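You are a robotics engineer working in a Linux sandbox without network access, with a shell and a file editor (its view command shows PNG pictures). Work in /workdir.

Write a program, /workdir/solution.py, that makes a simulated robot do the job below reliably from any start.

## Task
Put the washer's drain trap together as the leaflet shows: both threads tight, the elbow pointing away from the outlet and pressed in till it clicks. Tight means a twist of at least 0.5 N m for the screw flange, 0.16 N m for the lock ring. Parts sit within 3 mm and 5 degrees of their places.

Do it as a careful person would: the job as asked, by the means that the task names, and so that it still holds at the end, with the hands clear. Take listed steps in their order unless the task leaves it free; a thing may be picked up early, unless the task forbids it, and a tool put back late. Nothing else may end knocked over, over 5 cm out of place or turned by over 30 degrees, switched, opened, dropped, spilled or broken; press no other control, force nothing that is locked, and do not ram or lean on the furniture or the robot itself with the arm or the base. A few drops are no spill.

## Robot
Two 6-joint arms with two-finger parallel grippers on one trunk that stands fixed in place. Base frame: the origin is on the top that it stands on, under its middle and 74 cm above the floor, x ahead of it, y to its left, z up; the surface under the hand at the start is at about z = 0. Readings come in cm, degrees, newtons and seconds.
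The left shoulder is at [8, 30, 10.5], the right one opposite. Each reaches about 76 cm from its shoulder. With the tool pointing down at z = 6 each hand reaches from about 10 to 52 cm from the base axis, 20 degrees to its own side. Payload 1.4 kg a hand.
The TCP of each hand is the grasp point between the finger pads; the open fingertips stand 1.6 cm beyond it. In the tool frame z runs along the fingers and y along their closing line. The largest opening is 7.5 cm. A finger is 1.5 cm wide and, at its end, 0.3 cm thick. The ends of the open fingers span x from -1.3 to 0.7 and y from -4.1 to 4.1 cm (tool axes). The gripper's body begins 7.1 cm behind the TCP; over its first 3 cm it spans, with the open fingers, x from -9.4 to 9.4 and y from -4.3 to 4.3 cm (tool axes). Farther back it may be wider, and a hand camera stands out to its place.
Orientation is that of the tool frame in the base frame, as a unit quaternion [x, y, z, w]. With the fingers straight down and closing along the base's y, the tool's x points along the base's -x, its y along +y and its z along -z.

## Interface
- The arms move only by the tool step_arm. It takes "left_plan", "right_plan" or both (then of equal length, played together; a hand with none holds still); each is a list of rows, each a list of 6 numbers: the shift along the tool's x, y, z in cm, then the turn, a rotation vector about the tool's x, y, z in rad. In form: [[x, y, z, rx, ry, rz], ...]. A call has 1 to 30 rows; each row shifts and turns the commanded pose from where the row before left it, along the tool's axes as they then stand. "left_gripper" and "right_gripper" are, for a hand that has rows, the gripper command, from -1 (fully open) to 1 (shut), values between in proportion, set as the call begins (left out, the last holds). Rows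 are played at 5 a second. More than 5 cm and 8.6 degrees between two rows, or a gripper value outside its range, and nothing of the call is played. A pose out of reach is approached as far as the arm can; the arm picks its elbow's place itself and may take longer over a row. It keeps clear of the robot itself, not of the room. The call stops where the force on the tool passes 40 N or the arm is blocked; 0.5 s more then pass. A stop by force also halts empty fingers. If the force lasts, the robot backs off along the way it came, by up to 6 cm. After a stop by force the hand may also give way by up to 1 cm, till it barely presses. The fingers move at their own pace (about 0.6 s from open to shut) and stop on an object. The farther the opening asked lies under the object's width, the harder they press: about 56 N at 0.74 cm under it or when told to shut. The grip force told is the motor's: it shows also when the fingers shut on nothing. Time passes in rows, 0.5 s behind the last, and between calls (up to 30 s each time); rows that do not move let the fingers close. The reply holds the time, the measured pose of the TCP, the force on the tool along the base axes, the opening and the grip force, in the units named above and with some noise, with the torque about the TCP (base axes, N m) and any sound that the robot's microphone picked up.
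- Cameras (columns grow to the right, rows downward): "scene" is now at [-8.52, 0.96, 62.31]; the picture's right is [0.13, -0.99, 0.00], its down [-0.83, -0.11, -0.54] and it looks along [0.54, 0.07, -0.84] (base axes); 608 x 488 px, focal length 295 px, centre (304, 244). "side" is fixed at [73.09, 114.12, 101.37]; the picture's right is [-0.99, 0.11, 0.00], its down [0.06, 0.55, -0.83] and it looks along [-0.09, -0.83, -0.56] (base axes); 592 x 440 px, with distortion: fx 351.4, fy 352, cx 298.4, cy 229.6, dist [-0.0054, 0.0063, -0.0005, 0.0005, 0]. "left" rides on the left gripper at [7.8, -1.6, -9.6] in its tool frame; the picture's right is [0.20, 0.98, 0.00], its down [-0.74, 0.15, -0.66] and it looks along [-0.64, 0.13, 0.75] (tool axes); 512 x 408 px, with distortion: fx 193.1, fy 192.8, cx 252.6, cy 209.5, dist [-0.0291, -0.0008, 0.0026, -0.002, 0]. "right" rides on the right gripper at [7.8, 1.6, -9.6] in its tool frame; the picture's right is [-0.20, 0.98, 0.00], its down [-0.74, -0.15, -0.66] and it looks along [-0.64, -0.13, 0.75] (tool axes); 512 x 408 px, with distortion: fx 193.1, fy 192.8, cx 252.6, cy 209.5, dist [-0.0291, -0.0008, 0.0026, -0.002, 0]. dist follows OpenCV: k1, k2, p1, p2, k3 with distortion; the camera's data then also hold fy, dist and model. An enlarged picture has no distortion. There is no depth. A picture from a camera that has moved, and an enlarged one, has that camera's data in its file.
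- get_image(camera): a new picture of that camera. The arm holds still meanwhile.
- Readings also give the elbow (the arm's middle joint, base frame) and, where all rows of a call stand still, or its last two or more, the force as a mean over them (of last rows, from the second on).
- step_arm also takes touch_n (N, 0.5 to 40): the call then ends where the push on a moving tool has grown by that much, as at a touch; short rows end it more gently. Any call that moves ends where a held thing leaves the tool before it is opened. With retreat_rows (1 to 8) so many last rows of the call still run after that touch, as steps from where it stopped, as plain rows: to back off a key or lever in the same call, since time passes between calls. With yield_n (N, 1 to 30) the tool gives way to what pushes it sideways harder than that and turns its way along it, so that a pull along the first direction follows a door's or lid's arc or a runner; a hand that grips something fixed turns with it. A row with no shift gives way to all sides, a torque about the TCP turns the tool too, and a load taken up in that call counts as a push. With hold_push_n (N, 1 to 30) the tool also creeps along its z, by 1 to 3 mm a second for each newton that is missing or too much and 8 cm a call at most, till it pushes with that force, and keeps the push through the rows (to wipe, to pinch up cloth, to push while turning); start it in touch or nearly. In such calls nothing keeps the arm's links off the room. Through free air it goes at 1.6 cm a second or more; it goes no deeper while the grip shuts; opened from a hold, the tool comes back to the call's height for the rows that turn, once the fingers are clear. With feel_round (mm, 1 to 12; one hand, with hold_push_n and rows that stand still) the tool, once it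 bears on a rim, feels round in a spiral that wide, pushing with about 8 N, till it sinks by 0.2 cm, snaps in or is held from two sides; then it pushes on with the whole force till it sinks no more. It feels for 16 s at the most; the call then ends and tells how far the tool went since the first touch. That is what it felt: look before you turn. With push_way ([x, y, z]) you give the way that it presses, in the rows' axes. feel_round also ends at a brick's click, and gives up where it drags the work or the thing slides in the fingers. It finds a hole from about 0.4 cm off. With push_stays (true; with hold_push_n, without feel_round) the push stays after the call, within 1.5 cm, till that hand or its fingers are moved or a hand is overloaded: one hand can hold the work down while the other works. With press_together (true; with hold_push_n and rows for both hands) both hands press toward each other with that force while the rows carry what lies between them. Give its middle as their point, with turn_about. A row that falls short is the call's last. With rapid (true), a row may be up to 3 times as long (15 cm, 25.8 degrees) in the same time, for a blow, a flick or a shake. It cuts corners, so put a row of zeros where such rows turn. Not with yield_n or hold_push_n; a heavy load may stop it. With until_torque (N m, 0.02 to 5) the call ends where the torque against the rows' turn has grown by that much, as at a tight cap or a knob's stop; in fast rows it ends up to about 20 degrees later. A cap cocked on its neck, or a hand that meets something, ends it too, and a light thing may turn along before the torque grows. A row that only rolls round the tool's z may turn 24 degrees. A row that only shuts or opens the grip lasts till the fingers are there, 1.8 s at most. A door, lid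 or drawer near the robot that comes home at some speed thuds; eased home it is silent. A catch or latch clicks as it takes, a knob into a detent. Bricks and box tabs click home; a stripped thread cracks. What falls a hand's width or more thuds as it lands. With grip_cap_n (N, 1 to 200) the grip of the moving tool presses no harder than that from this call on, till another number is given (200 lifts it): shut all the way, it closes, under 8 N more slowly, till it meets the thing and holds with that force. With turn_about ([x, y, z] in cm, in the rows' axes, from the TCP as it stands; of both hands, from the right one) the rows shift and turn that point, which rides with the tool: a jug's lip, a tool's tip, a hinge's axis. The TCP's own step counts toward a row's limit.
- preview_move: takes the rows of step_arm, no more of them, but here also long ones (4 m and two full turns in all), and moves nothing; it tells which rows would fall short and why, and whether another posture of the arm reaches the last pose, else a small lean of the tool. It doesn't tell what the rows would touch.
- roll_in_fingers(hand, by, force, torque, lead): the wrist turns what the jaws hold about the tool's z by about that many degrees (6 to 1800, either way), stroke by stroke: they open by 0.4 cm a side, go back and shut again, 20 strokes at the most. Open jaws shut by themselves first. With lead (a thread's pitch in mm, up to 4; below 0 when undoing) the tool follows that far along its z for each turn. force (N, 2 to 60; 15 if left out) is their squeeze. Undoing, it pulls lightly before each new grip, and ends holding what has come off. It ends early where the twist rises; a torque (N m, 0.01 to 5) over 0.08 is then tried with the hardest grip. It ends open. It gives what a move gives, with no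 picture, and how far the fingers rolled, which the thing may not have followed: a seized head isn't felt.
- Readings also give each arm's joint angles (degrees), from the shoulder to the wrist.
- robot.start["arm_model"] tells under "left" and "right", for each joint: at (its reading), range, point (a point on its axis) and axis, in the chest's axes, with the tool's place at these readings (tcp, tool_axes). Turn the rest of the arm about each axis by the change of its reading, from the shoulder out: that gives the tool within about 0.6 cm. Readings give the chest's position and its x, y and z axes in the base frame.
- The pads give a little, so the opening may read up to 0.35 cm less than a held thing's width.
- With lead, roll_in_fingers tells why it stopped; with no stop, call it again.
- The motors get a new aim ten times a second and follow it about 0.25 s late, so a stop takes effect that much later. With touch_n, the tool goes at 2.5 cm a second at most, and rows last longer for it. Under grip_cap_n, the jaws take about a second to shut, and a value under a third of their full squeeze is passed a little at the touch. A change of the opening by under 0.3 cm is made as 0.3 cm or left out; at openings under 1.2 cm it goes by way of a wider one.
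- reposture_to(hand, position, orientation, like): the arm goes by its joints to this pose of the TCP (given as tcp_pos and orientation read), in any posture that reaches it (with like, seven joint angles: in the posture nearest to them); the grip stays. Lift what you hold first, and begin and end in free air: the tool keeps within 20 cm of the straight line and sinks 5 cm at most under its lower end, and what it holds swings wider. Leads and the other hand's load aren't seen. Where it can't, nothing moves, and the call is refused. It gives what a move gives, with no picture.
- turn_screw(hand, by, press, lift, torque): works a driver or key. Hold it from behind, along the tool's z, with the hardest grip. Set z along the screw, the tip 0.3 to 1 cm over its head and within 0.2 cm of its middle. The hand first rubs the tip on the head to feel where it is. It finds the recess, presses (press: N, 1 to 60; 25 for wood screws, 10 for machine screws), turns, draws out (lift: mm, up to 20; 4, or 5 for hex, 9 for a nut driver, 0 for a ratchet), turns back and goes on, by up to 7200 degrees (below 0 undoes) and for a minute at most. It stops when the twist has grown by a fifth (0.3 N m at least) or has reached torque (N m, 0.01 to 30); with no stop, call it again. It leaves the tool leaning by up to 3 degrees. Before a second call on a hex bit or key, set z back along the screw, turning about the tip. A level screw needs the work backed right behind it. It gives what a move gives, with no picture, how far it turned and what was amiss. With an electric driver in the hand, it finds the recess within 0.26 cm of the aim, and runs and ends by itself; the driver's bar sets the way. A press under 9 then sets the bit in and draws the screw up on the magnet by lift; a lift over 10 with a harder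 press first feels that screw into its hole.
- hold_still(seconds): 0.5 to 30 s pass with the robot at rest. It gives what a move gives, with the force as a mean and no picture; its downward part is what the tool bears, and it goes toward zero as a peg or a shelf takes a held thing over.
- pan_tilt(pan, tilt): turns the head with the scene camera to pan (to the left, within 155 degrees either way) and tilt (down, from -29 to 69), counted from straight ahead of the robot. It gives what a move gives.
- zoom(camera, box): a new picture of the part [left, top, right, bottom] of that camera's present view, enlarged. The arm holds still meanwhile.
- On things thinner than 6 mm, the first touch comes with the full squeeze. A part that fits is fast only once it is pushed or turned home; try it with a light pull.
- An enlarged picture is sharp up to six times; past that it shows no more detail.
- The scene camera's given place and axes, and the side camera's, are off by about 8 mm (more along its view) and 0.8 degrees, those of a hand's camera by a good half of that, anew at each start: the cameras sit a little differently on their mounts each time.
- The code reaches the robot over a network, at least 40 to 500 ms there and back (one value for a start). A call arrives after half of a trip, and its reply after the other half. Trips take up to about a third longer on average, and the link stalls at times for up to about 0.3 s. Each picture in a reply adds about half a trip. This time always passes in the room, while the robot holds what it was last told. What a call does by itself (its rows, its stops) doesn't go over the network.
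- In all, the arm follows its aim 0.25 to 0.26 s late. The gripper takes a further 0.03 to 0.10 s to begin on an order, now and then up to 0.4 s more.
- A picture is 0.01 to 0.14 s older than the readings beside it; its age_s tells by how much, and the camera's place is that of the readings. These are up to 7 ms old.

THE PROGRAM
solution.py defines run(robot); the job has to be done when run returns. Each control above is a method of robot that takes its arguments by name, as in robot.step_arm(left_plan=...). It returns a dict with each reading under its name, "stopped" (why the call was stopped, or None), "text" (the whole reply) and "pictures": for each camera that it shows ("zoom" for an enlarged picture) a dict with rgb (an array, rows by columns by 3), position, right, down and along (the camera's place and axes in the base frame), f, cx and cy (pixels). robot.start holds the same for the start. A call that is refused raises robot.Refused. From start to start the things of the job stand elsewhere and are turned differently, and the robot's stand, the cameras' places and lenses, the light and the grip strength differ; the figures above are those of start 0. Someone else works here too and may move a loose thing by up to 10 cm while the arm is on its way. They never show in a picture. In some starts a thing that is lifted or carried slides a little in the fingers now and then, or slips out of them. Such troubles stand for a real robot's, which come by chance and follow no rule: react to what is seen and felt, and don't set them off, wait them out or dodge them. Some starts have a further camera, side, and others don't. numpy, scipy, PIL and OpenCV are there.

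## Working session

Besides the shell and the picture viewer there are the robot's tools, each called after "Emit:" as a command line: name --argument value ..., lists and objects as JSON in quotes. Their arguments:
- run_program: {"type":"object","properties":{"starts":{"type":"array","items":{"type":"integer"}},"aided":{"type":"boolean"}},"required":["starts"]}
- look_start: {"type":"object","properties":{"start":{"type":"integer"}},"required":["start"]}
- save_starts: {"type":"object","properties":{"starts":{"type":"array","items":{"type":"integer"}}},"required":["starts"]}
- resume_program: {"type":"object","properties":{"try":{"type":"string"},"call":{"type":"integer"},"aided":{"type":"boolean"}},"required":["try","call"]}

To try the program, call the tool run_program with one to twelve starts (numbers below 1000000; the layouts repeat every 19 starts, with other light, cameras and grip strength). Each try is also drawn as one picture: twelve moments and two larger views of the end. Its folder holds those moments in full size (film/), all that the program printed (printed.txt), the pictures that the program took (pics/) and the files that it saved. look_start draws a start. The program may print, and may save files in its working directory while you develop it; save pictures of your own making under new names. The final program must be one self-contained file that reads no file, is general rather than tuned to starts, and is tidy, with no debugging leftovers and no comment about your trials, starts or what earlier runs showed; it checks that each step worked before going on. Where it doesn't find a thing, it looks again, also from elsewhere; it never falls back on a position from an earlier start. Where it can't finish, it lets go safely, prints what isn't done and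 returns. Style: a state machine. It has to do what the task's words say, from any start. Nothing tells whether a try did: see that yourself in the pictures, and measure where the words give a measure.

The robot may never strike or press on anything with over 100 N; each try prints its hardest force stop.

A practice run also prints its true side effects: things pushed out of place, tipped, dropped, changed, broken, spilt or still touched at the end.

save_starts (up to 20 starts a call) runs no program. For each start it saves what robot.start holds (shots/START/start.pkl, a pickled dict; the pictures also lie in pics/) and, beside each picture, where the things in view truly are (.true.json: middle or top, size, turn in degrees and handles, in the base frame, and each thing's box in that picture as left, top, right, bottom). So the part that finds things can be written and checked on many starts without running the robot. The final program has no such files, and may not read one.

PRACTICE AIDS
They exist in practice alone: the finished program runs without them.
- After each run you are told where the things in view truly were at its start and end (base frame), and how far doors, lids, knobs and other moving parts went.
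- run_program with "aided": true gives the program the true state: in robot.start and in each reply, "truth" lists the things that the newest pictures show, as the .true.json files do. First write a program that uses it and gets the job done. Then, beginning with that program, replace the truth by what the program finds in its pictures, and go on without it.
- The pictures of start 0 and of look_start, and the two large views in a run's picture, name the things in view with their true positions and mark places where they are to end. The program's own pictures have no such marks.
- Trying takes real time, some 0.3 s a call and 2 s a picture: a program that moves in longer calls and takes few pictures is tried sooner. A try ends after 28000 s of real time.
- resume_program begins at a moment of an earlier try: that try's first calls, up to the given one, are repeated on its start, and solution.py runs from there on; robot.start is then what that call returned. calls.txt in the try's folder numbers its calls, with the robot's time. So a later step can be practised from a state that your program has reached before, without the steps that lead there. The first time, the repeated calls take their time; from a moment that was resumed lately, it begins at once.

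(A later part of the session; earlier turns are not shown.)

```bash
cd /workdir && cat lib/f_scene.py
```

```text
from e_arm import *


# ------------------------------------------------------------------------------------------------------------- scene

POLE = Shape(post(1, 0, 4., 75), post(0, 0, 7.5, 6))
PEDESTAL = Shape(post(0, 0, 5.5, 14), block((-5, 5), (-11, 11), (0, 1)))
POT_ALONE = Shape(*POT, tint='grey')
POT_TOP = np.array([0, 0, 10.])
TALLEST = 11.       # no loose thing on the table is higher
BOARD_CHROMA = np.array([.33, -.38])
# Spots on an arm's side of the table, with the elevation to look from, round by round.
LOOKOUTS = [[(-18, 10, 70), (-2, 21, 70), (-15, 25, 65)], [(-22, 0, 55), (0, 12, 45), (-6, 30, 50)],
            [(-26, 14, 60), (8, 0, 75), (-12, 36, 60), (6, 30, 70)]]
LOOSE_SLACK, ANCHORED_SLACK = spread(.15, .4 * DEG), spread(.025, .15 * DEG)


def ground(points):
    """Height of the table, the board or the gasket's rails under points."""
    x, y = points[..., 0], points[..., 1]
    on_board = (x > BOARD_X[0]) & (x < BOARD_X[1]) & (np.abs(y) < BOARD_Y[1])
    on_rail = (np.abs(x - RAILS[0]) < 6.5) & (np.abs(np.abs(y - RAILS[1]) - 3.55) < .8)
    return np.where(on_rail, RAILS[2], BOARD_TOP * on_board)


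def rested(shape, R, place):
    """The pose of a shape that is turned by R and set down with its middle over a place."""
    T = pose(R, np.r_[place[:2], 0] - R @ shape.centre)
    skin = apply(T, shape.skin)
    return shift(z=(ground(skin) - skin[:, 2]).max()) @ T


def grounded(view, shape, T):
    """A pose moved along the line of sight until the shape rests on the ground."""
    eye, middle = view.camera[:3, 3], apply(T, shape.centre)
    for _ in range(2):
        height = apply(rested(shape, T[:3, :3], middle), shape.centre)[2]
        middle = eye + (middle - eye) * (height - eye[2]) / (middle[2] - eye[2])
    return rested(shape, T[:3, :3], middle)


def patches(views, shape, turns, places, count):
    """The places at which the views agree best on a patch of the shape's colour, size and outline."""
    skin = shape.skin[np.linspace(0, len(shape.skin) - 1, 37).astype(int)] - shape.centre
    skin *= np.maximum(1 - .3 * (not shape.plain) / norm(skin), 0)[:, None]
    bodies = [places[:, None] + skin @ R.T for R in turns]
    bodies = [body + Z * (ground(body) - body[..., 2]).max(1)[:, None, None] for body in bodies]
    shown, scores = np.array([view.shows(places + Z * 2) for view in views]), np.zeros((len(turns), len(places)))
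    for view, inside in zip(views, shown):
        like = cv2.GaussianBlur(view.likeness(shape.tint), (0, 0), 1.5)
        round_it = turn(2, midpoints(14) * 2 * np.pi)[:, :, 0] @ view.camera[:3, :3].T * (shape.radius + .6)
        for score, body in zip(scores, bodies if inside.any() else []):
            inner, outer = [sample(like, view.project(points)).mean(1)
                            for points in (body[inside], body[inside].mean(1)[:, None] + round_it)]
            score[inside] += inner - .7 * outer
    colour, best = scores.max(0) / (shown.sum(0) + .3), []
    while len(best) < 12 and colour.max() > .03:
        k = colour.argmax()
        poses = [rested(shape, turns[j], places[k]) for j in np.argsort(-scores[:, k])[:2]]
        edges = max(sum(max(slide(view, shape, T, 1.5, .25)[0], 0) for view in compress(views, shown[:, k])) for T in poses)
        best.append((edges / (shown[:, k].sum() + .3) + .7 * colour[k], k))
        colour = np.where(norm(places - places[k]) < min(shape.radius + 1, 4), 0, colour)
    return [places[k] for _, k in sorted(best, reverse=True)[:count]]


def pose_at(view, part, place):
    """The best match of a part near a place, whichever way it lies."""
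    fits = []
    for rest in part.rests:
        slid = [slide(view, part, rested(part, R, place), 3., .2) for R in part.turns(rest, np.pi / 8, (0, 18))]
        guesses = [grounded(view, part, T) for _, T in sorted(slid, key=lambda each: -each[0])[:8]]
        fits.append(locate([view], part, guesses, spread([.7, .7, .4], 7 * DEG), 1., .1, 3))
    return max(fits, key=lambda found: found.evidence)


def grid(xs, ys, step):
    return np.stack(np.meshgrid(np.arange(*xs, step), np.arange(*ys, step), [0.]), -1).reshape(-1, 3)


class Scene:
    """Both arms, and what is known of the things round them."""

    def __init__(self, robot):
        self.robot, self.random = robot, np.random.default_rng(0)
        self.arms = [Arm(robot, 'left'), Arm(robot, 'right')]
        self.poses, self.built = {}, []     # of the parts that no hand holds, by shape; the parts that are in place
        self.keep_above = TALLEST           # dropped once the parts are found
        self.sightings = []                 # of the station

    @property
    def station_known(self):
        return bool(self.sightings)

    def other(self, arm):
        return self.arms[arm is self.arms[0]]

    # -- keeping clear

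    def things(self, but=()):
        fixed = [(PEDESTAL, pose(arm.stand[:3, :3], arm.base * [1, 1, 0])) for arm in self.arms]
        fixed += [(POLE, self.arms[0].stand)] + [(STATION, np.eye(4))] * self.station_known
        return fixed + [(shape, T) for shape, T in self.poses.items() if shape not in but]

    def gaps(self, points, but=()):
        """Distances from points to the table, to the things on it and to the leaflet's side of the board."""
        flat = points.reshape(-1, 3)
        gap = flat[:, 2] - self.keep_above
        if self.station_known:
            gap = np.minimum(gap, .95 * (BOARD_X[1] + 2 + .3 * flat[:, 2] - flat[:, 0]))
        for shape, T in self.things(but):
            near = norm(flat - apply(T, shape.centre)) < shape.radius + np.minimum(gap, 8)
            gap[near] = np.minimum(gap[near], shape.gap(apply(inv(T), flat[near])))
        return gap.reshape(points.shape[:-1])

    def clearance(self, arm, q, width=None, but=(), with_load=True, with_other=True):
        """The least gap that the arm leaves to anything, for each row of joint angles."""
        centres, radii = arm.balls(q, width)
        gap = (self.gaps(centres[:, :-5], but) - radii[:-5]).min(1)
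        hand = norm(centres[:, :-12, None] - centres[:, None, -5:]) - radii[:-12, None] - radii[-5:]
        gap = np.minimum(gap, hand.min((1, 2)))
        if with_other:
            others, other_radii = self.other(arm).balls(self.other(arm).q)
            big, other_big = radii > 1, other_radii > .35
            apart = norm(centres[:, big | (radii < .16), None] - others[other_big]) - other_radii[other_big]
            gap = np.minimum(gap, (apart.min(2) - radii[big | (radii < .16)]).min(1) - 2)
        if arm.load and with_load:
            gap = np.minimum(gap, self.gaps(apply(arm.tool_at(q) @ arm.hold, arm.load.skin[::3]), but).min(1))
        return gap

    def route(self, arm, goal, room=2.):
        """Joint waypoints to a goal that keep clear of everything, or None."""
        ends = np.array([arm.q, goal])
        tight = self.clearance(arm, ends) - .25
        places = arm.tool_at(ends)[:, :3, 3]
        for attempt in range(250):
            size = min(attempt / 60, 1.5)
            shares = [[], [.5], [.1, .9], [.15], [.85]][attempt and 1 + attempt % 4]
            vias = [arm.q + t * (goal - arm.q) + size * (self.random.normal(0, .2, 6) - [0, .35, .15, 0, 0, 0])
                    for t in shares]
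            way = np.array([arm.q, *vias, goal])
            if len(vias) and arm.chain.margin(way[1:-1]).min() < 3 * DEG:
                continue
            path = np.concatenate([np.linspace(a, b, int(norm((b - a) * [1, 1, 1, .5, .4, .3]) / .05) + 2)
                                   for a, b in zip(way, way[1:])])
            away = norm(arm.tool_at(path)[:, None, :3, 3] - places)
            if arm.chain.margin(path).min() < min(arm.chain.margin(ends).min() - 1 * DEG, 0):
                continue
            if (self.clearance(arm, path) > np.minimum(room, (tight + .25 * away).min(1))).all():
                return way[1:]
        return None

    def travel(self, arm, goal):
        way = self.route(arm, goal)
        if way is None:
            self.park(self.other(arm))
            way = self.route(arm, goal)
        if way is None:
            raise Trouble('no free way for the %s arm' % arm.side)
        self.take(arm, way)

    def take(self, arm, way):
        for q in way:
            if arm.unsure:
                arm.resync()
            if arm.swing(q, 2. if arm.load else 3.2):
                raise Trouble('the %s arm was stopped on its way' % arm.side)

    def park(self, arm):
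        """Draws an arm back to its own side."""
        goal = np.array([20 * np.sign(arm.chain.base[1]), -35, 82, 88, 0, 0]) * DEG
        way = self.route(arm, goal) if np.abs(goal - arm.q).max() > 3 * DEG else None
        self.take(arm, [] if way is None else way)

    # -- looking

    def blockers(self, arm=None):
        hands = [(hand_shape(each.width), each.tool) for each in self.arms]
        loads = [(each.load, each.tool @ each.hold) for each in self.arms if each.load]
        return hands + loads + self.things()

    def snap(self, arm, point, radius):
        """An enlarged picture of a ball, from where the arm stands."""
        local, lens = apply(inv(arm.tool @ arm.mount), point), arm.lens
        if local[2] < 2:
            raise Trouble('the %s camera looks elsewhere' % arm.side)
        size = np.array(lens['rgb'].shape[1::-1]) - 1.
        stretch = norm(local) / local[2]
        half = np.minimum(max(lens['f'] * radius / local[2] * stretch ** .5, 36) * np.array([1.25, 1]), size / 2)
        middle = np.clip(local[:2] / local[2] * lens['f'] + [lens['cx'], lens['cy']], half, size - half)
        picture = self.robot.zoom(camera=arm.side, box=np.r_[middle - half, middle + half].round(1).tolist())
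        picture = picture['pictures']['zoom']
        arm.note(camera_pose(picture) @ inv(arm.given_mount))
        return View(picture, arm.tool @ arm.mount, LOOSE_SLACK, self.blockers(), arm.cast)

    def aim(self, arm, point, distance, elevation, azimuth=None, roll=None, radius=3., of=(), room=3.):
        """Moves an arm to where its camera sees a ball from about that distance and direction. False if it can't."""
        count, normal = 4000, self.random.normal
        R = (turn(2, heading_of(point - arm.base) + normal(0, .5, count)) @ turn(1, normal(2.8, .55, count))
             @ turn(0, normal(0, .4, count)) @ turn(2, normal(0, .9, count)) @ arm.mount[:3, :3])
        top = -.12 - radius / distance
        sight = unit(np.c_[normal(0, .15, count), top - np.abs(normal(0, .15, count)), np.ones(count)])
        away, reach = -(R @ sight[..., None])[..., 0], distance * self.random.uniform(.85, 1.5, count)
        eyes = point + reach[:, None] * away
        q = arm.joints_for(pose(R, eyes) @ inv(arm.mount))
        cost = np.abs(np.arcsin(away[:, 2]) - elevation) / (8 * DEG) + np.abs(reach / distance - 1) * 8
        cost += .5 * norm(q - arm.q) + 3 * norm(sight[:, :2]) + (0 if roll is None else 4 * np.abs(q[:, 5] - roll))
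        if azimuth is not None:
            cost += np.abs(wrap(heading_of(away) - azimuth)) * np.cos(elevation) / (12 * DEG)
        order = np.argsort(cost)
        order = order[arm.chain.margin(q[order]) > 5 * DEG]
        others = [(shape, T) for shape, T in self.things(but=of) if shape is not STATION or STATION not in of]
        others.append((hand_shape(self.other(arm).width), self.other(arm).tool))
        probes, tries = point + .4 * radius * np.r_[np.eye(3), -np.eye(3)[:2]], 0
        for batch in np.array_split(order, len(order) // 40 + 1) if len(order) else []:
            for k in batch[self.clearance(arm, q[batch]) > room]:
                if not any((shape.hits(apply(inv(T), eyes[k]), apply(inv(T), probes)) < .93).any() for shape, T in others):
                    way, tries = self.route(arm, q[k]), tries + 1
                    if way is not None or tries == 4:
                        self.take(arm, [] if way is None else way)
                        return way is not None
        return False

    # -- calibration

    def find_mount(self, arm):
        """Finds how the camera sits on the hand from pictures of the fingers."""
        views, hands = [], []
        for opening in (2., WIDEST):
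            arm.open(opening)
            view = self.snap(arm, apply(arm.tool, -1.2 * Z), 5.2)
            view.camera, view.slack, view.blockers = arm.given_mount, spread(.01, .05 * DEG), []
            views.append(view)
            hands.append(hand_shape(arm.width))
        eye, sight = arm.given_mount[:3, 3], unit(arm.given_mount[:3, 3])
        starts = []
        for depth in np.arange(-1.2, 1.3, .3):
            slid = [slide(view, hand, pose(p=depth * sight), 1.3, .06) for view, hand in zip(views, hands)]
            starts.append((sum(score for score, _ in slid), [T for _, T in slid]))
        starts.sort(key=lambda each: -each[0])
        found = max((fit(views, hands, np.eye(4), spread(.5, .8 * DEG), each, .1, np.zeros(3)) for _, each in starts[:3]),
                    key=lambda each: each.score)
        if found.score < .45:
            return False
        arm.mount = inv(found.pose) @ arm.given_mount
        return True

    def see_station(self, arm, view, guesses, rough):
        """Finds the station in a view and keeps what that tells of the arm. False if it isn't found."""
        view.blockers = view.blockers[:2]
        doubt, reach = (spread(1.2, 4 * DEG), 6) if rough else (spread(.5, 1.2 * DEG), 3)
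        found = locate([view], STATION, guesses, doubt, reach, .3, 6 if rough else 2, POT_TOP)
        if found.score < .55 or found.share < .25:
            return False
        view.camera = inv(found.pose) @ view.camera
        lever = np.eye(6)
        lever[:3, 3:] = np.cross(POT_TOP - apply(view.camera @ inv(arm.mount), arm.chain.wrist), np.eye(3))
        back = np.kron(np.eye(2), found.pose[:3, :3].T)
        doubt = back @ inv(found.information) @ back.T + lever @ spread(.08, .3 * DEG) @ lever.T
        self.sightings.append((arm, arm.q, arm.trail, view.camera, inv(np.linalg.cholesky(doubt))))
        board = grid((-14, 11), (-28, 29), 1.) + Z * BOARD_TOP
        board = board[(np.abs(board[:, :2]) > [9, 10]).any(1) & view.shows(board)]
        if len(board) > 150:
            arm.cast = np.median(sample(view.chroma(), view.project(board)[None])[0], 0) - BOARD_CHROMA
        self.calibrate()
        return True

    def calibrate(self):
        """Fits the robot's stand and both arms' errors to all sightings of the station."""
        def misses(x):
            terms = [x[3:]]
            for each, errors in zip(self.arms, x[3:].reshape(2, -1)):
                each.stand, each.errors = inv(pose(turn(2, x[2]), (x[0], x[1], 0))), errors * ERRORS
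                own = [sighting[1:] for sighting in self.sightings if sighting[0] is each]
                if own:
                    q, trail, cameras, whiten = map(np.array, zip(*own))
                    miss = (whiten @ twist_to(each.tool_at(q, trail) @ each.mount, cameras, POT_TOP)[..., None])[..., 0]
                    terms.append((miss / (1 + (miss ** 2).sum(1, keepdims=True) / 25) ** .25).ravel())
            return np.concatenate(terms)

        arm, q, _, camera, _ = self.sightings[0]
        station = arm.chain.tool(q) @ arm.mount @ inv(camera)
        first = np.r_[station[:2, 3], heading_of(station[:3, 0]), np.zeros(2 * len(ERRORS))]
        misses(least_squares(misses, first, method='lm', max_nfev=400).x)

    def find_station(self, arm):
        """Looks for the pot in front of the robot, from several places if need be."""
        for y, elevation in ((0, 55), (10, 40), (-10, 40), (0, 70)):
            if self.aim(arm, np.array([35., y, 5]), 38, elevation * DEG, radius=12, room=5):
                view = self.snap(arm, np.array([35., y, 5]), 24)
                turns = turn(2, np.arange(4) * np.pi / 2)
                for place in patches([view], POT_ALONE, turns, grid((15, 55), (-30, 30), 1.5), 4):
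                    guesses = [pose(turn(2, a), place + z * unit(view.camera[:3, 3] - place))
                               for a in np.arange(48) * np.pi / 24 for z in (-2.5, 0, 2.5)]
                    if self.see_station(arm, self.snap(arm, place + POT_TOP / 2, 15), guesses, True):
                        return

    def learn(self, arm):
        """Sights the station from varied postures until the arm's errors are known."""
        side, seen = np.sign(arm.chain.base[1]), 0
        plan = [(30, 50, 0), (24, 30, 50), (24, 65, -50), (32, 25, -35), (22, 45, 20), (30, 65, 70), (24, 25, -70),
                (26, 40, 0), (28, 55, 35), (28, 35, -20)]
        for distance, elevation, roll in plan:
            if seen < 7 and self.aim(arm, POT_TOP / 2, distance, elevation * DEG, roll=side * roll * DEG, radius=9,
                                     of=[STATION], room=4 if seen < 2 else 2):
                view = self.snap(arm, POT_TOP / 2, 15)
                seen += self.see_station(arm, view, [np.eye(4)], seen < 3)
        if seen < 4:
            raise Trouble('the %s camera does not make out the pot' % arm.side)

    # -- finding parts

    def survey(self, wanted):
        """Finds parts on the table, looking from more places while one is missing."""
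        self.keep_above = TALLEST
        for spots in LOOKOUTS:
            views = []
            for arm in self.arms:
                self.park(self.other(arm))
                for x, y, elevation in spots:
                    spot = np.array([x, y * np.sign(arm.chain.base[1]), 0.])
                    if self.aim(arm, spot, 33, elevation * DEG, radius=8, of=[STATION] + PARTS):
                        views.append(self.snap(arm, spot, 25))
            for part in sorted(wanted, key=lambda part: (part is CUP, part is ELBOW, part is FLANGE)):
                if views and part not in self.poses:
                    self.search(part, views)
            if all(part in self.poses for part in wanted):
                break
        self.keep_above = 0.

    def search(self, part, views):
        """Looks closely at the places where wide views suggest a part, until it is found."""
        places = grid((-36, BOARD_X[1] + 1.5), (-46, 46), 1.1)
        ahead = apply(inv(self.arms[0].stand), places)[:, 0] > -2
        places = places[ahead & (self.gaps_to_things(places + Z * 3.5) > 1)]
        turns = [R for rest in part.rests for R in part.turns(rest, np.pi / 3)]
        for place in patches(views, part, turns, places, 3):
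            found = self.inspect(part, place)
            if found:
                self.poses[part] = found.pose
                return

    def inspect(self, part, place):
        """The match of a part near a place in a close look, or None."""
        middle = place + Z * (ground(place) + 2)
        for arm in sorted(self.arms, key=lambda each: abs(norm(place - each.base) - 28)):
            if self.aim(arm, middle, 24, 58 * DEG, radius=part.radius, of=[part]):
                found = pose_at(self.snap(arm, middle, part.radius + 3.5), part, place)
                on_table = apply(found.pose, part.centre)[0] < BOARD_X[1] + 2.5
                return found if found.score > part.match and found.share > .5 and on_table else None
        return None

    def gaps_to_things(self, points):
        gaps = [shape.gap(apply(inv(T), points.reshape(-1, 3))) for shape, T in self.things()]
        return np.min(gaps, 0).reshape(points.shape[:-1])
```

```bash
cd /workdir && cat lib/g_hands.py
```

```text
from f_scene import *


# ---------------------------------------------------------------------------------------------------------- handling

YAWS = np.arange(-180, 180, 10) * DEG
SPARE = 1.6         # by how much the open fingers clear a part
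PRESS = 30.         # N that the elbow's catch may ask for


class Missing(Trouble):
    """A part is not where it was believed to be."""


@dataclass
class Grasp:
    arm: Arm
    grip: Grip
    tool: np.ndarray        # in the part's frame

    def over(self, T, height):
        """The tool's pose for a part at T, drawn back as nearly upward as the fingers' plane allows."""
        tool = T @ self.tool
        return pose(p=np.multiply.outer(height, unit(Z - tool[:3, 1] * tool[2, 1]))) @ tool

    def can_press(self, q):
        leads = self.arm.leads(q, self.grip.centre, PRESS)
        return self.grip is ELBOW.grips[0] and self.arm.chain.margin(q + leads) > 1 * DEG


def cramp(arm, tools):
    """A cost for tool poses that grows toward the joints' ends; infinite beyond them."""
    q = arm.joints_for(tools)
    margin = arm.chain.margin(q)
    return np.where(margin > 3 * DEG, np.maximum(15 * DEG - margin, 0) / (6 * DEG) + .3 * np.abs(q[..., 5]), np.inf)


def yaw_costs(part, yaws):
    return np.abs(wrap(yaws - AWAY)) * (part is ELBOW)


def off_course(T):
    """The turn that would point the elbow away from the outlet."""
    return wrap(AWAY - heading_of(T[:3, 0]))


def keep_heading(part, T, like):
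    """The pose of a round part, turned about its axis to be nearest to another pose."""
    if part is ELBOW:
        return T
    R = T[:3, :3].T @ like[:3, :3]
    return T @ spin(np.arctan2(R[1, 0] - R[0, 1], R[0, 0] + R[1, 1]))


class Hands(Scene):
    """Plans grasps, takes parts up and measures them."""

    def __init__(self, robot):
        super().__init__(robot)
        self.arm = self.arms[0]     # the one at work

    # -- planning

    def yaw_for(self, arm, part, hold, width):
        """The best heading for building in a part that is held like that, or None."""
        heights = np.array([[part.release], [part.entry + 2]])
        tools = shift(z=heights) @ spin(YAWS) @ inv(hold)
        costs = cramp(arm, tools).max(0) + yaw_costs(part, YAWS)
        for k in np.argsort(costs)[:min(12, np.isfinite(costs).sum())]:
            q = arm.joints_for(tools[:, k])
            if self.clearance(arm, q[1:], width + .6, [part], False, False)[0] > 1:
                return YAWS[k]
        return None

    def grasps(self, part, T):
        """Ways to take a part at a pose so that it can be built in, best first."""
        options = []
        for arm in self.arms:
            for grip in part.grips:
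                tools = T @ grip.tools
                costs = grip.costs + np.maximum(cramp(arm, tools), cramp(arm, shift(z=4.) @ tools))
                costs += max(norm(T[:3, 3] - arm.base) - 35, 0) / 20
                costs += 4 * np.abs(tools[:, 2, 1]) + np.where(tools[:, 2, 2] < -.35, 1 + tools[:, 2, 2], np.inf)
                usable = np.flatnonzero(np.isfinite(costs))
                if not len(usable):
                    continue
                places = shift(z=part.entry + 2) @ spin(YAWS[::2, None]) @ grip.tools[usable]
                costs = costs[usable] + (cramp(arm, places) + yaw_costs(part, YAWS[::2, None])).min(0)
                options += [(cost, Grasp(arm, grip, grip.tools[k])) for cost, k in zip(costs, usable) if cost < np.inf]
        options.sort(key=lambda option: option[0])
        best = []
        for cost, grasp in options[:500]:
            if len(best) >= 4 and cost > best[3][0]:
                break
            room = self.room_for(grasp, part, T)
            if room > .1 and self.yaw_for(grasp.arm, part, inv(grasp.tool), grasp.grip.width) is not None:
                best = sorted(best + [(cost + 1.5 * max(1.2 - room, 0), grasp)], key=lambda option: option[0])
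        return [grasp for _, grasp in best]

    def room_for(self, grasp, part, T):
        """The gap that a hand leaves to other things while it comes down on a part."""
        q = grasp.arm.joints_for(grasp.over(T, np.array([0, 1.5, 4])))
        if grasp.arm.chain.margin(q).min() < 1 * DEG:
            return -1.
        width = min(grasp.grip.width + SPARE, WIDEST)
        centres, radii = grasp.arm.balls(q, width)
        if (part.gap(apply(inv(T), centres.reshape(-1, 3))).reshape(len(q), -1) - radii).min() < .05:
            return -1.
        return self.clearance(grasp.arm, q, width, [part], False, False).min()

    def sweep(self, arm, part, height):
        """The pitch that allows the widest stroke round a threaded part on the trap, and that stroke's headings."""
        headings, best = heading_of(-arm.base) + np.arange(90, -91, -3) * DEG, (0., [])
        for pitch in np.array([22, 27, 17, 32, 38, 45]) * DEG:
            q = arm.joints_for(shift(z=height) @ part.grips[0].tool(headings, pitch))
            free = arm.chain.margin(q) > 5 * DEG
            if len(best[1]) > 30 and pitch > 35 * DEG or not free.any():
                continue
            free[free] = self.clearance(arm, q[free], WIDEST, [part]) > .4
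            for run in np.split(np.arange(len(free)), np.flatnonzero(~free)):
                if free[run].sum() > len(best[1]) + 3:
                    best = pitch, headings[run[free[run]]]
        if not len(best[1]):
            raise Trouble('the %s arm cannot turn the %s' % (arm.side, part.name))
        return best

    def stroke(self, T):
        """A grasp of the elbow on the trap, and the angles through which it can turn it toward its heading."""
        grip, need, options = ELBOW.grips[0], off_course(T), []
        for arm, total in product(self.arms, (need, need - np.copysign(2 * np.pi, need))):
            angles = np.linspace(0, total, int(abs(total) / (3 * DEG)) + 2)
            tools = spin(angles[:, None]) @ T @ grip.tools
            costs = np.maximum.accumulate(np.maximum(cramp(arm, tools), cramp(arm, shift(z=2.) @ tools)))
            for k, count in enumerate(np.isfinite(costs).sum(0)):
                if count > 1:
                    grasp, end = Grasp(arm, grip, grip.tools[k]), arm.joints_for(tools[count - 1, k])
                    last = count == len(angles) and grasp.can_press(end)
                    effort = arm.leads(end, grip.centre, PRESS) ** 2 @ STIFFNESS if last else 12
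                    cost = 10 * abs(total - angles[count - 1]) + abs(total) + effort + .3 * costs[count - 1, k]
                    options.append((cost + .1 * grip.costs[k], grasp, angles[:count]))
        for _, grasp, angles in sorted(options, key=lambda option: option[0]):
            path = grasp.arm.joints_for(spin(angles[::-3]) @ T @ grasp.tool)
            if min(self.room_for(grasp, ELBOW, T), *self.clearance(grasp.arm, path, 5., [ELBOW], False, False)) > .3:
                return grasp, angles
        raise Trouble('no way to turn the elbow')

    def berth(self, arm):
        """A free pose on the table for the part in the hand, as nearly upright as the arm can set it."""
        part, count, uniform = arm.load, 6000, self.random.uniform
        places = grid((-26, BOARD_X[1] - 3), (-26, 27), 1.5)
        spokes = np.arange(1, 4)[:, None, None] / 3 * turn(2, midpoints(16) * 2 * np.pi)[:, :, 0]
        discs = places[:, None] + (part.radius + .3) * spokes.reshape(-1, 3)
        clear = self.gaps_to_things(discs + Z * (ground(discs)[..., None] + 1.1)).min(1) > 1
        places[:, 2] = ground(discs).max(1)
        places = places[clear & (np.ptp(ground(discs), axis=1) == 0) | (part is GASKET) & (norm(places - RAILS) < 1)]
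        if not len(places):
            raise Trouble('no room to set the %s down' % part.name)
        places, rests = self.random.choice(places, count), self.random.choice(part.rests, count)
        rolls = uniform(-np.pi, np.pi, count) * (part is not ELBOW)
        R = turn(2, uniform(-np.pi, np.pi, count)) @ turn(0, rests) @ turn(2, rolls)
        places[:, 2] -= (R[:, 2] @ (part.skin - part.centre).T).min(1)
        poses = pose(R, places) @ pose(p=-part.centre)
        tools = poses @ inv(arm.hold)
        costs = np.maximum(cramp(arm, tools), cramp(arm, shift(z=4.) @ tools)) + 4 * np.abs(rests) + 2 * tools[:, 2, 2]
        costs += norm(places - apply(arm.tool @ arm.hold, part.centre)) / 15 + 4 * np.abs(tools[:, 2, 1])
        costs -= self.gaps_to_things(places * [1, 1, 0] + 8 * Z).clip(0, 7)
        for batch in np.array_split(np.argsort(costs), count // 60):
            batch = batch[np.isfinite(costs[batch])]
            if len(batch):
                free = self.clearance(arm, arm.joints_for(tools[batch]), arm.width + 1, (), False, False) > .25
                if free.any():
                    return poses[batch[free][0]]
        raise Trouble('no place to set the %s down' % part.name)

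    # -- taking

    def see_part(self, views, part, guesses, doubt, reach, broods=1):
        """The pose of a part near the guesses, or None. Less will do for one that the fingers are felt to hold."""
        found = locate(views, part, guesses, doubt, reach, .07, broods)
        if found.score < part.match + .05:
            wider = locate(views, part, guesses, 8 * doubt, reach + .7, .07, broods + 3)
            found = wider if wider.score > found.score + .04 and wider.evidence > found.evidence else found
        held = any(arm.load is part and arm.width > .3 for arm in self.arms)
        seen = found.score > (.2 if held else .8 * part.match) and found.share > .15
        return keep_heading(part, found.pose, guesses[0]) if seen else None

    def refresh(self, arm, part):
        """Measures a loose part against the hand that is about to take it."""
        guess = self.poses[part]
        view = self.snap(arm, apply(guess, part.centre), part.radius + 1.5)
        view.slack = ANCHORED_SLACK
        T = self.see_part([view], part, [guess], spread([.3, .3, .15], 3 * DEG), 1.5)
        if T is None:
            raise Missing('the %s is not where it was' % part.name)
        self.poses[part] = T
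        return T

    def drift(self, arm, part):
        """Where the trap, with a part on it, stands by an arm's own reckoning."""
        view = self.anchored(arm, apply(self.poses[part], part.centre), part.radius)
        return arm.tool @ arm.mount @ inv(view.camera)

    def approach(self, part, grasps):
        """Brings a hand over a part, for the first of the grasps that it can get to."""
        for grasp in grasps:
            arm = grasp.arm
            q = arm.joints_for(grasp.over(self.poses[part], np.array([9., 7, 5.5, 4])))
            usable = (arm.chain.margin(q) > 1 * DEG) & (self.clearance(arm, np.nan_to_num(q), with_other=False) > .8)
            if usable.any():
                self.park(self.other(arm))
                way = self.route(arm, q[usable][0])
                if way is not None:
                    self.arm = arm
                    self.take(arm, way)
                    return grasp
        raise Trouble('no way to take the %s' % part.name)

    def seize(self, grasp, part, on_trap):
        """Comes down on a part, shuts the fingers on it and checks their width."""
        arm = grasp.arm
        T = self.poses[part] if on_trap else self.refresh(arm, part)
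        arm.glide(grasp.over(T, 3.), opening=min(grasp.grip.width + SPARE, WIDEST))
        T = self.drift(arm, part) @ T if on_trap else self.refresh(arm, part)
        if self.room_for(grasp, part, self.poses[part]) < 0:
            raise Trouble('no room for the fingers at the %s' % part.name)
        arm.glide(grasp.over(T, 1.6), .7)
        arm.settle(grasp.over(T, 1.6), grasp.grip.centre, .15)
        arm.glide(grasp.over(T, .45), .4)
        arm.settle(grasp.over(T, 0), grasp.grip.centre)
        if norm(arm.tool[:3, 3] - grasp.over(T, 0)[:3, 3]) > .4:
            raise Trouble('the fingers did not get round the %s' % part.name)
        arm.shut(part.force)
        if not grasp.grip.fits(arm.width):
            raise Trouble('the fingers did not take the %s' % part.name)
        arm.load, arm.hold = part, inv(arm.tool) @ T
        del self.poses[part]

    def lift(self, arm, height=3.5):
        """Raises the part in the hand by a height, and at least clear of the trap if it is there."""
        T = arm.tool @ arm.hold
        if norm(T[:2, 3]) < 5:
            height = max(height, arm.load.entry + 1.2 - T[2, 3])
        if arm.glide(shift(z=height) @ arm.tool, .6):
            raise Trouble('the %s arm was stopped in lifting' % arm.side)

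    def rise(self, arm):
        """Raises an empty hand above the things on the table, by the shoulder alone."""
        q = arm.q - np.outer(np.arange(0, 50, 2) * DEG, np.eye(6)[1])
        useful = (arm.tool_at(q)[:-1, 2, 3] < TALLEST + 3) & (arm.chain.margin(q[1:]) > min(arm.chain.margin(arm.q), .05) - .01)
        self.take(arm, q[1:][useful][-1:])

    def release(self, arm, T, spare=.8):
        """Opens the fingers on a part that then lies at T."""
        arm.relax()
        arm.open(arm.width + spare)
        self.poses[arm.load], arm.load = T, None

    def back_off(self, arm, distance=4.):
        """Draws the fingers off whatever is between them, within their own plane and as nearly upward as can be."""
        ways = turn(1, np.arange(-100, 101, 10) * DEG) @ -Z @ arm.tool[:3, :3].T
        q = arm.joints_for(pose(p=ways[:, None] * np.linspace(.25, 1, 4)[:, None] * distance) @ arm.tool)
        free = arm.chain.margin(q).min(1) > 0
        if not free.any():
            raise Trouble('the %s arm cannot draw back' % arm.side)
        gaps = self.clearance(arm, q[free].reshape(-1, 6)).reshape(-1, 4)
        merit = 2 * np.minimum(gaps.min(1), .2) + .3 * np.minimum(gaps[:, -1], 2) + 2 * ways[free, 2]
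        arm.glide(pose(p=ways[free][merit.argmax()] * distance) @ arm.tool, .7)

    def feel(self, arm, widely=False):
        """Finds how the part sits in the fingers."""
        part, guess = arm.load, arm.tool @ arm.hold
        view = self.snap(arm, apply(guess, part.centre), part.radius + 1 + widely)
        view.slack = ANCHORED_SLACK
        doubt = spread(.25, np.array([3, 8, 3]) * DEG, arm.tool[:3, :3]) * (1 + 5 * widely)
        T = self.see_part([view], part, [guess], doubt, 1. + widely, 2 + 3 * widely)
        if T is None or arm.width < .3:
            raise Missing('the %s is not in the fingers' % part.name)
        arm.hold = inv(arm.tool) @ T

    # -- measuring at the trap

    def anchored(self, arm, point, radius):
        """A view of the trap whose camera pose is set right by the trap's own edges."""
        low = np.array([0, 0, 7.])
        view = self.snap(arm, (point + low) / 2, max(7.5, norm(point - low) / 2 + radius))
        trap = Shape(STATION, *[Placed(part, self.poses[part]) for part in self.built])
        riding = [(shape, T) for shape, T in view.blockers if shape is not STATION and shape not in self.built]
        view.blockers, view.slack = riding, spread(.01, .05 * DEG)
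        doubt = spread(.3, 1 * DEG)
        found = locate([view], trap, [np.eye(4)], doubt, 1., .08, 0, point)
        if found.score < .4:
            view.blockers, view.slack = self.blockers(), doubt
            return view
        view.camera = inv(found.pose) @ view.camera
        view.slack = inv(found.information + inv(doubt)) + ANCHORED_SLACK
        view.blockers = self.blockers()
        k = self.arms.index(arm)
        view.blockers[k] = view.blockers[k][0], inv(found.pose) @ view.blockers[k][1]
        return view

    def measure(self, part, guesses, doubt, reach=.8, broods=1):
        """The pose of a part at the trap, from both hands' cameras; None if they don't show it there."""
        point = apply(guesses[0], part.centre)
        views = [self.anchored(arm, point, part.radius + reach - .8) for arm in self.arms if self.faces(arm, point)]
        return self.see_part(views, part, guesses, doubt, reach, broods) if views else None

    def search_trap(self, arm, part):
        """Looks for a part in or on the trap."""
        self.park(self.other(arm))
        self.aim(arm, part.entry * Z, 24, 60 * DEG, radius=5, of=PARTS + [STATION])
        self.watch(arm, part.entry, 35 * DEG)
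        guesses = [shift(z=z) @ spin(yaw) for z in (part.entry, part.release, part.seat)
                   for yaw in (YAWS[::3] if part is ELBOW else [0.])]
        T = self.measure(part, guesses, spread(.6, 10 * DEG), 2.5, 5)
        if T is not None:
            self.poses[part] = T
        return T is not None

    @staticmethod
    def faces(arm, point):
        local = apply(inv(arm.tool @ arm.mount), point)
        return 4 < local[2] < 40 and abs(local[0]) < local[2] and abs(local[1]) < .85 * local[2]

    def watch(self, arm, height, elevation=25 * DEG):
        """Has the other arm look at the trap from the side."""
        watcher, point = self.other(arm), np.array([0, 0, height])
        beside = heading_of((arm.tool @ arm.mount)[:3, 3]) + np.pi / 2 * np.sign(arm.chain.base[1])
        return self.aim(watcher, point, 26, elevation, beside, radius=4, of=PARTS + [STATION], room=2.)
```

```bash
cd /workdir && sed -n 505,560p runs/037_start31/out.txt | cut -c1-330; head -c 150000 runs/037_start31/out.txt > tmp/o31 && mv tmp/o31 runs/037_start31/out.txt; rm runs/037_start31/printed.txt
```

```text
== #409 basket next_part cpu72 wall1185 t720
== #409 lockring pick cpu72 wall1185 t720
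  #410 l n11  tool(-7.55 39.42 30.78 t130.4@21 y19) w1.54 g0 F[ 0.6 -1.6 -2. ] M[-0.03 -0.12  0.03] 
  #411 r n13  tool(-16.16 25.74 10.44 t153.0@123 y102) w4.61 g0 F[-2.7 -9.8 -3.6] M[-0.1  -0.03 -0.08] 
  #412 fit lock ring v1 s0.66 e61 sh1.00 (-15.86 27.69 1.44 t14.3@-178 y-68) c[-16.28  27.67   3.08] from(-15.74 27.53 1.30 t14.8@-177 y-68) TRUE [-16.5  27.3   2.4] t15 y-90.0
  #413 r n5 open7.5  tool(-16.02 26.90 6.82 t152.5@124 y102) w7.51 g0 F[0.  0.7 1.5] M[-0.08 -0.03 -0.04] 
  #414 fit lock ring v1 s0.68 e60 sh1.00 (-16.08 27.63 1.49 t14.4@-177 y-68) c[-16.5   27.61   3.14] from(-15.86 27.69 1.44 t14.3@-178 y-68) TRUE [-16.5  27.3   2.4] t15 y-90.0
  #415 r n3  tool(-15.96 26.94 5.00 t152.5@124 y103) w7.51 g0 F[2.5 9.7 1.3] M[-0.04 -0.06  0.03] 
  #416 r n1  tool(-15.98 26.90 4.91 t152.4@124 y103) w7.51 g0 F[1.6 6.4 0.1] M[ 0.03 -0.03  0.03] 
  #417 r n1  tool(-15.99 26.82 4.91 t152.5@124 y104) w7.51 g0 F[ 2.4  5.4 -1.1] M[ 0.01 -0.04 -0.03] 
  #418 r n1  tool(-16.01 26.81 5.14 t152.4@124 y104) w7.51 g0 F[ 0.4  1.3 -2.2] M[ 0.03 -0.02  0.  ] 
  #419 r n1  tool(-16.29 26.96 5.26 t152.1@124 y103) w7.51 g0 F[ 1.2  1.9 -0.6] M[-0.01  0.05 -0.01] 
  #420 r n1  tool(-16.35 26.99 5.34 t152.0@124 y102) w7.51 g0 F[-1.9 -5.2 -0.4] M[-0.01 -0.02 -0.05] 
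  #421 r n1  tool(-16.33 27.05 5.33 t152.0@124 y102) w7.51 g0 F[-2.9 -9.  -1.9] M[ 0.07 -0.05  0.01] 
  #422 r n1  tool(-16.11 26.96 5.33 t152.0@123 y102) w7.51 g0 F[-0.7 -1.2  0.7] M[ 0.03  0.01 -0.02] 
  #423 r n1  tool(-16.10 26.95 5.34 t152.0@123 y102) w7.51 g0 F[-0.5  0.9  1.1] M[-0.01 -0.02 -0.01] 
  #424 r n4  tool(-15.79 27.03 3.95 t152.3@124 y103) w7.51 g0 F[ 0.2 -1.6  0.5] M[-0.05  0.02 -0.04] 
  #425 r n1  tool(-15.74 27.16 3.82 t152.2@123 y102) w7.51 g0 F[-0.7 -0.2  2.4] M[-0.06 -0.06 -0.04] 
  #426 r n1  tool(-15.69 27.22 3.84 t152.2@123 y101) w7.51 g0 F[-1.1 -0.4  1.2] M[-0.09 -0.03 -0.03] 
  #427 r n1  tool(-15.65 27.24 3.87 t152.2@123 y101) w7.51 g0 F[-1.5 -0.3  1.8] M[-0.08 -0.03 -0.07] right hand out of reach, approached as far as the arm can: row 1 (row 1: the arm would meet the robot's body; short by 0.6 cm and 1.0 degrees)
  #428 r n1  tool(-15.64 27.30 3.88 t152.0@123 y101) w7.51 g0 F[-0.1 -1.7  1.7] M[-0.08 -0.04 -0.06] right hand out of reach, approached as far as the arm can: row 1 (row 1: the arm would meet the robot's body; short by 0.4 cm and 1.0 degrees)
  #429 r n1  tool(-15.63 27.31 3.83 t152.0@123 y101) w7.51 g0 F[-1.5 -4.4 -0.6] M[ 0.02 -0.05 -0.01] 
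  #430 r n1  tool(-15.61 27.35 3.86 t151.9@123 y101) w7.51 g0 F[0.4 0.9 0.4] M[ 0.   -0.01 -0.02] 
  #431 r n1  tool(-15.58 27.35 3.87 t151.9@123 y101) w7.51 g0 F[1.7 4.1 1.7] M[ 0.01  0.   -0.04] 
  #432 r n1  tool(-15.55 27.35 3.85 t151.9@123 y101) w7.51 g0 F[1.  3.7 0.9] M[ 0.01  0.01 -0.02] right hand out of reach, approached as far as the arm can: row 1 (row 1: the arm would meet the other arm; short by 0.4 cm and 1.0 degrees)
PRINT Setback: the fingers did not get round the lock ring.
   at seize:231 < pick:106
== #432 lockring recover cpu73 wall1212 t752
  #433 r n1  tool(-15.15 27.57 4.23 t151.4@122 y99) w7.51 g0 F[-2.  -7.3 -1.9] M[-0.01  0.02 -0.05] 
  #434 r n1 open7.5  tool(-15.05 27.50 4.29 t151.4@121 y98) w7.51 g0 F[ 0.   0.8 -0.5] M[ 0.03 -0.08 -0.04] 
  #435 r n6  tool(-13.07 26.50 8.71 t150.0@118 y92) w7.51 g0 F[-0.9 -1.2 -2.5] M[ 0.   -0.09 -0.07] 
== #435 lockring find_again cpu73 wall1220 t756
  #437 r n2  tool(-13.15 26.64 15.19 t144.3@111 y77) w7.51 g0 F[0.9 4.9 1.5] M[-0.07  0.01 -0.01] 
  #438 r n11  tool(-12.65 20.41 16.63 t144.3@115 y157) w7.51 g0 F[3.4 8.8 4.1] M[ 0.01 -0.1  -0.05] 
  #439 r n11  tool(-10.43 16.92 18.51 t145.5@126 y-104) w7.51 g0 F[ 2.2  3.  -0.5] M[ 0.   -0.15  0.  ] 
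  #441 r n7  tool(-14.88 24.85 18.08 t144.1@96 y162) w7.51 g0 F[-2.6 -8.1 -4.3] M[-0.08  0.1   0.  ] 
  #442 fit lock ring v1 s0.51 e33 sh1.00 (-15.45 28.16 1.22 t13.6@167 y-89) c[-15.84  28.25   2.87] from(-15.49 27.86 1.02 t18.0@135 y-135) TRUE [-16.   27.9   2.4] t14 y-83.0
  #442 fit lock ring v1 s0.34 e5 sh0.97 (-16.02 26.42 3.39 t93.1@88 y-177) c[-15.97  28.11   3.3 ] from(-16.07 26.16 3.55 t90.0@90 y180) TRUE [-16.   27.9   2.4] t14 y-83.0
  #442 fit lock ring v1 s0.30 e3 sh0.95 (-15.55 27.99 4.80 t161.0@-133 y138) c[-15.93  27.59   3.19] from(-16.06 27.80 4.85 t162.0@-113 y158) TRUE [-16.   27.9   2.4] t14 y-83.0
== #442 lockring pick cpu75 wall1232 t768
  #443 r n15  tool(-15.42 26.99 10.38 t145.2@131 y122) w7.51 g0 F[-1.3 -4.6  0.6] M[-0.01 -0.05 -0.04] 
  #444 fit lock ring v1 s0.00 e-inf sh0.00 (-15.45 28.16 1.22 t13.6@167 y-89) c[-15.84  28.25   2.87] from(-15.45 28.16 1.22 t13.6@167 y-89) TRUE [-16.   27.9   2.4] t14 y-83.0
  #444 fit lock ring v1 s0.00 e-inf sh0.00 (-15.45 28.16 1.22 t13.6@167 y-89) c[-15.84  28.25   2.87] from(-15.45 28.16 1.22 t13.6@167 y-89) TRUE [-16.   27.9   2.4] t14 y-83.0
PRINT Setback: the lock ring is not where it was.
   at refresh:194 < seize:221 < pick:106
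== #444 lockring recover cpu75 wall1238 t774
PRINT Setback: SVD did not converge.
   at _raise_linalgerror_svd_nonconvergence:172 < svd:1862 < scipy.spatial.transform._rotation.Rotation.from_matrix:1159 < twist_to:78 < send:161 < send:20 < relax:284 < recover:350
== #444 lockring recover cpu75 wall1238 t774
PRINT Setback: SVD did not converge.
   at _raise_linalgerror_svd_nonconvergence:172 < svd:1862 < scipy.spatial.transform._rotation.Rotation.from_matrix:1159 < twist_to:78 < send:161 < send:20 < relax:284 < recover:350
== #444 lockring recover cpu75 wall1238 t774
PRINT Setback: SVD did not converge.
   at _raise_linalgerror_svd_nonconvergence:172 < svd:1862 < scipy.spatial.transform._rotation.Rotation.from_matrix:1159 < twist_to:78 < send:161 < send:20 < relax:284 < recover:350
== #444 lockring recover cpu75 wall1238 t774
PRINT Setback: SVD did not converge.
```

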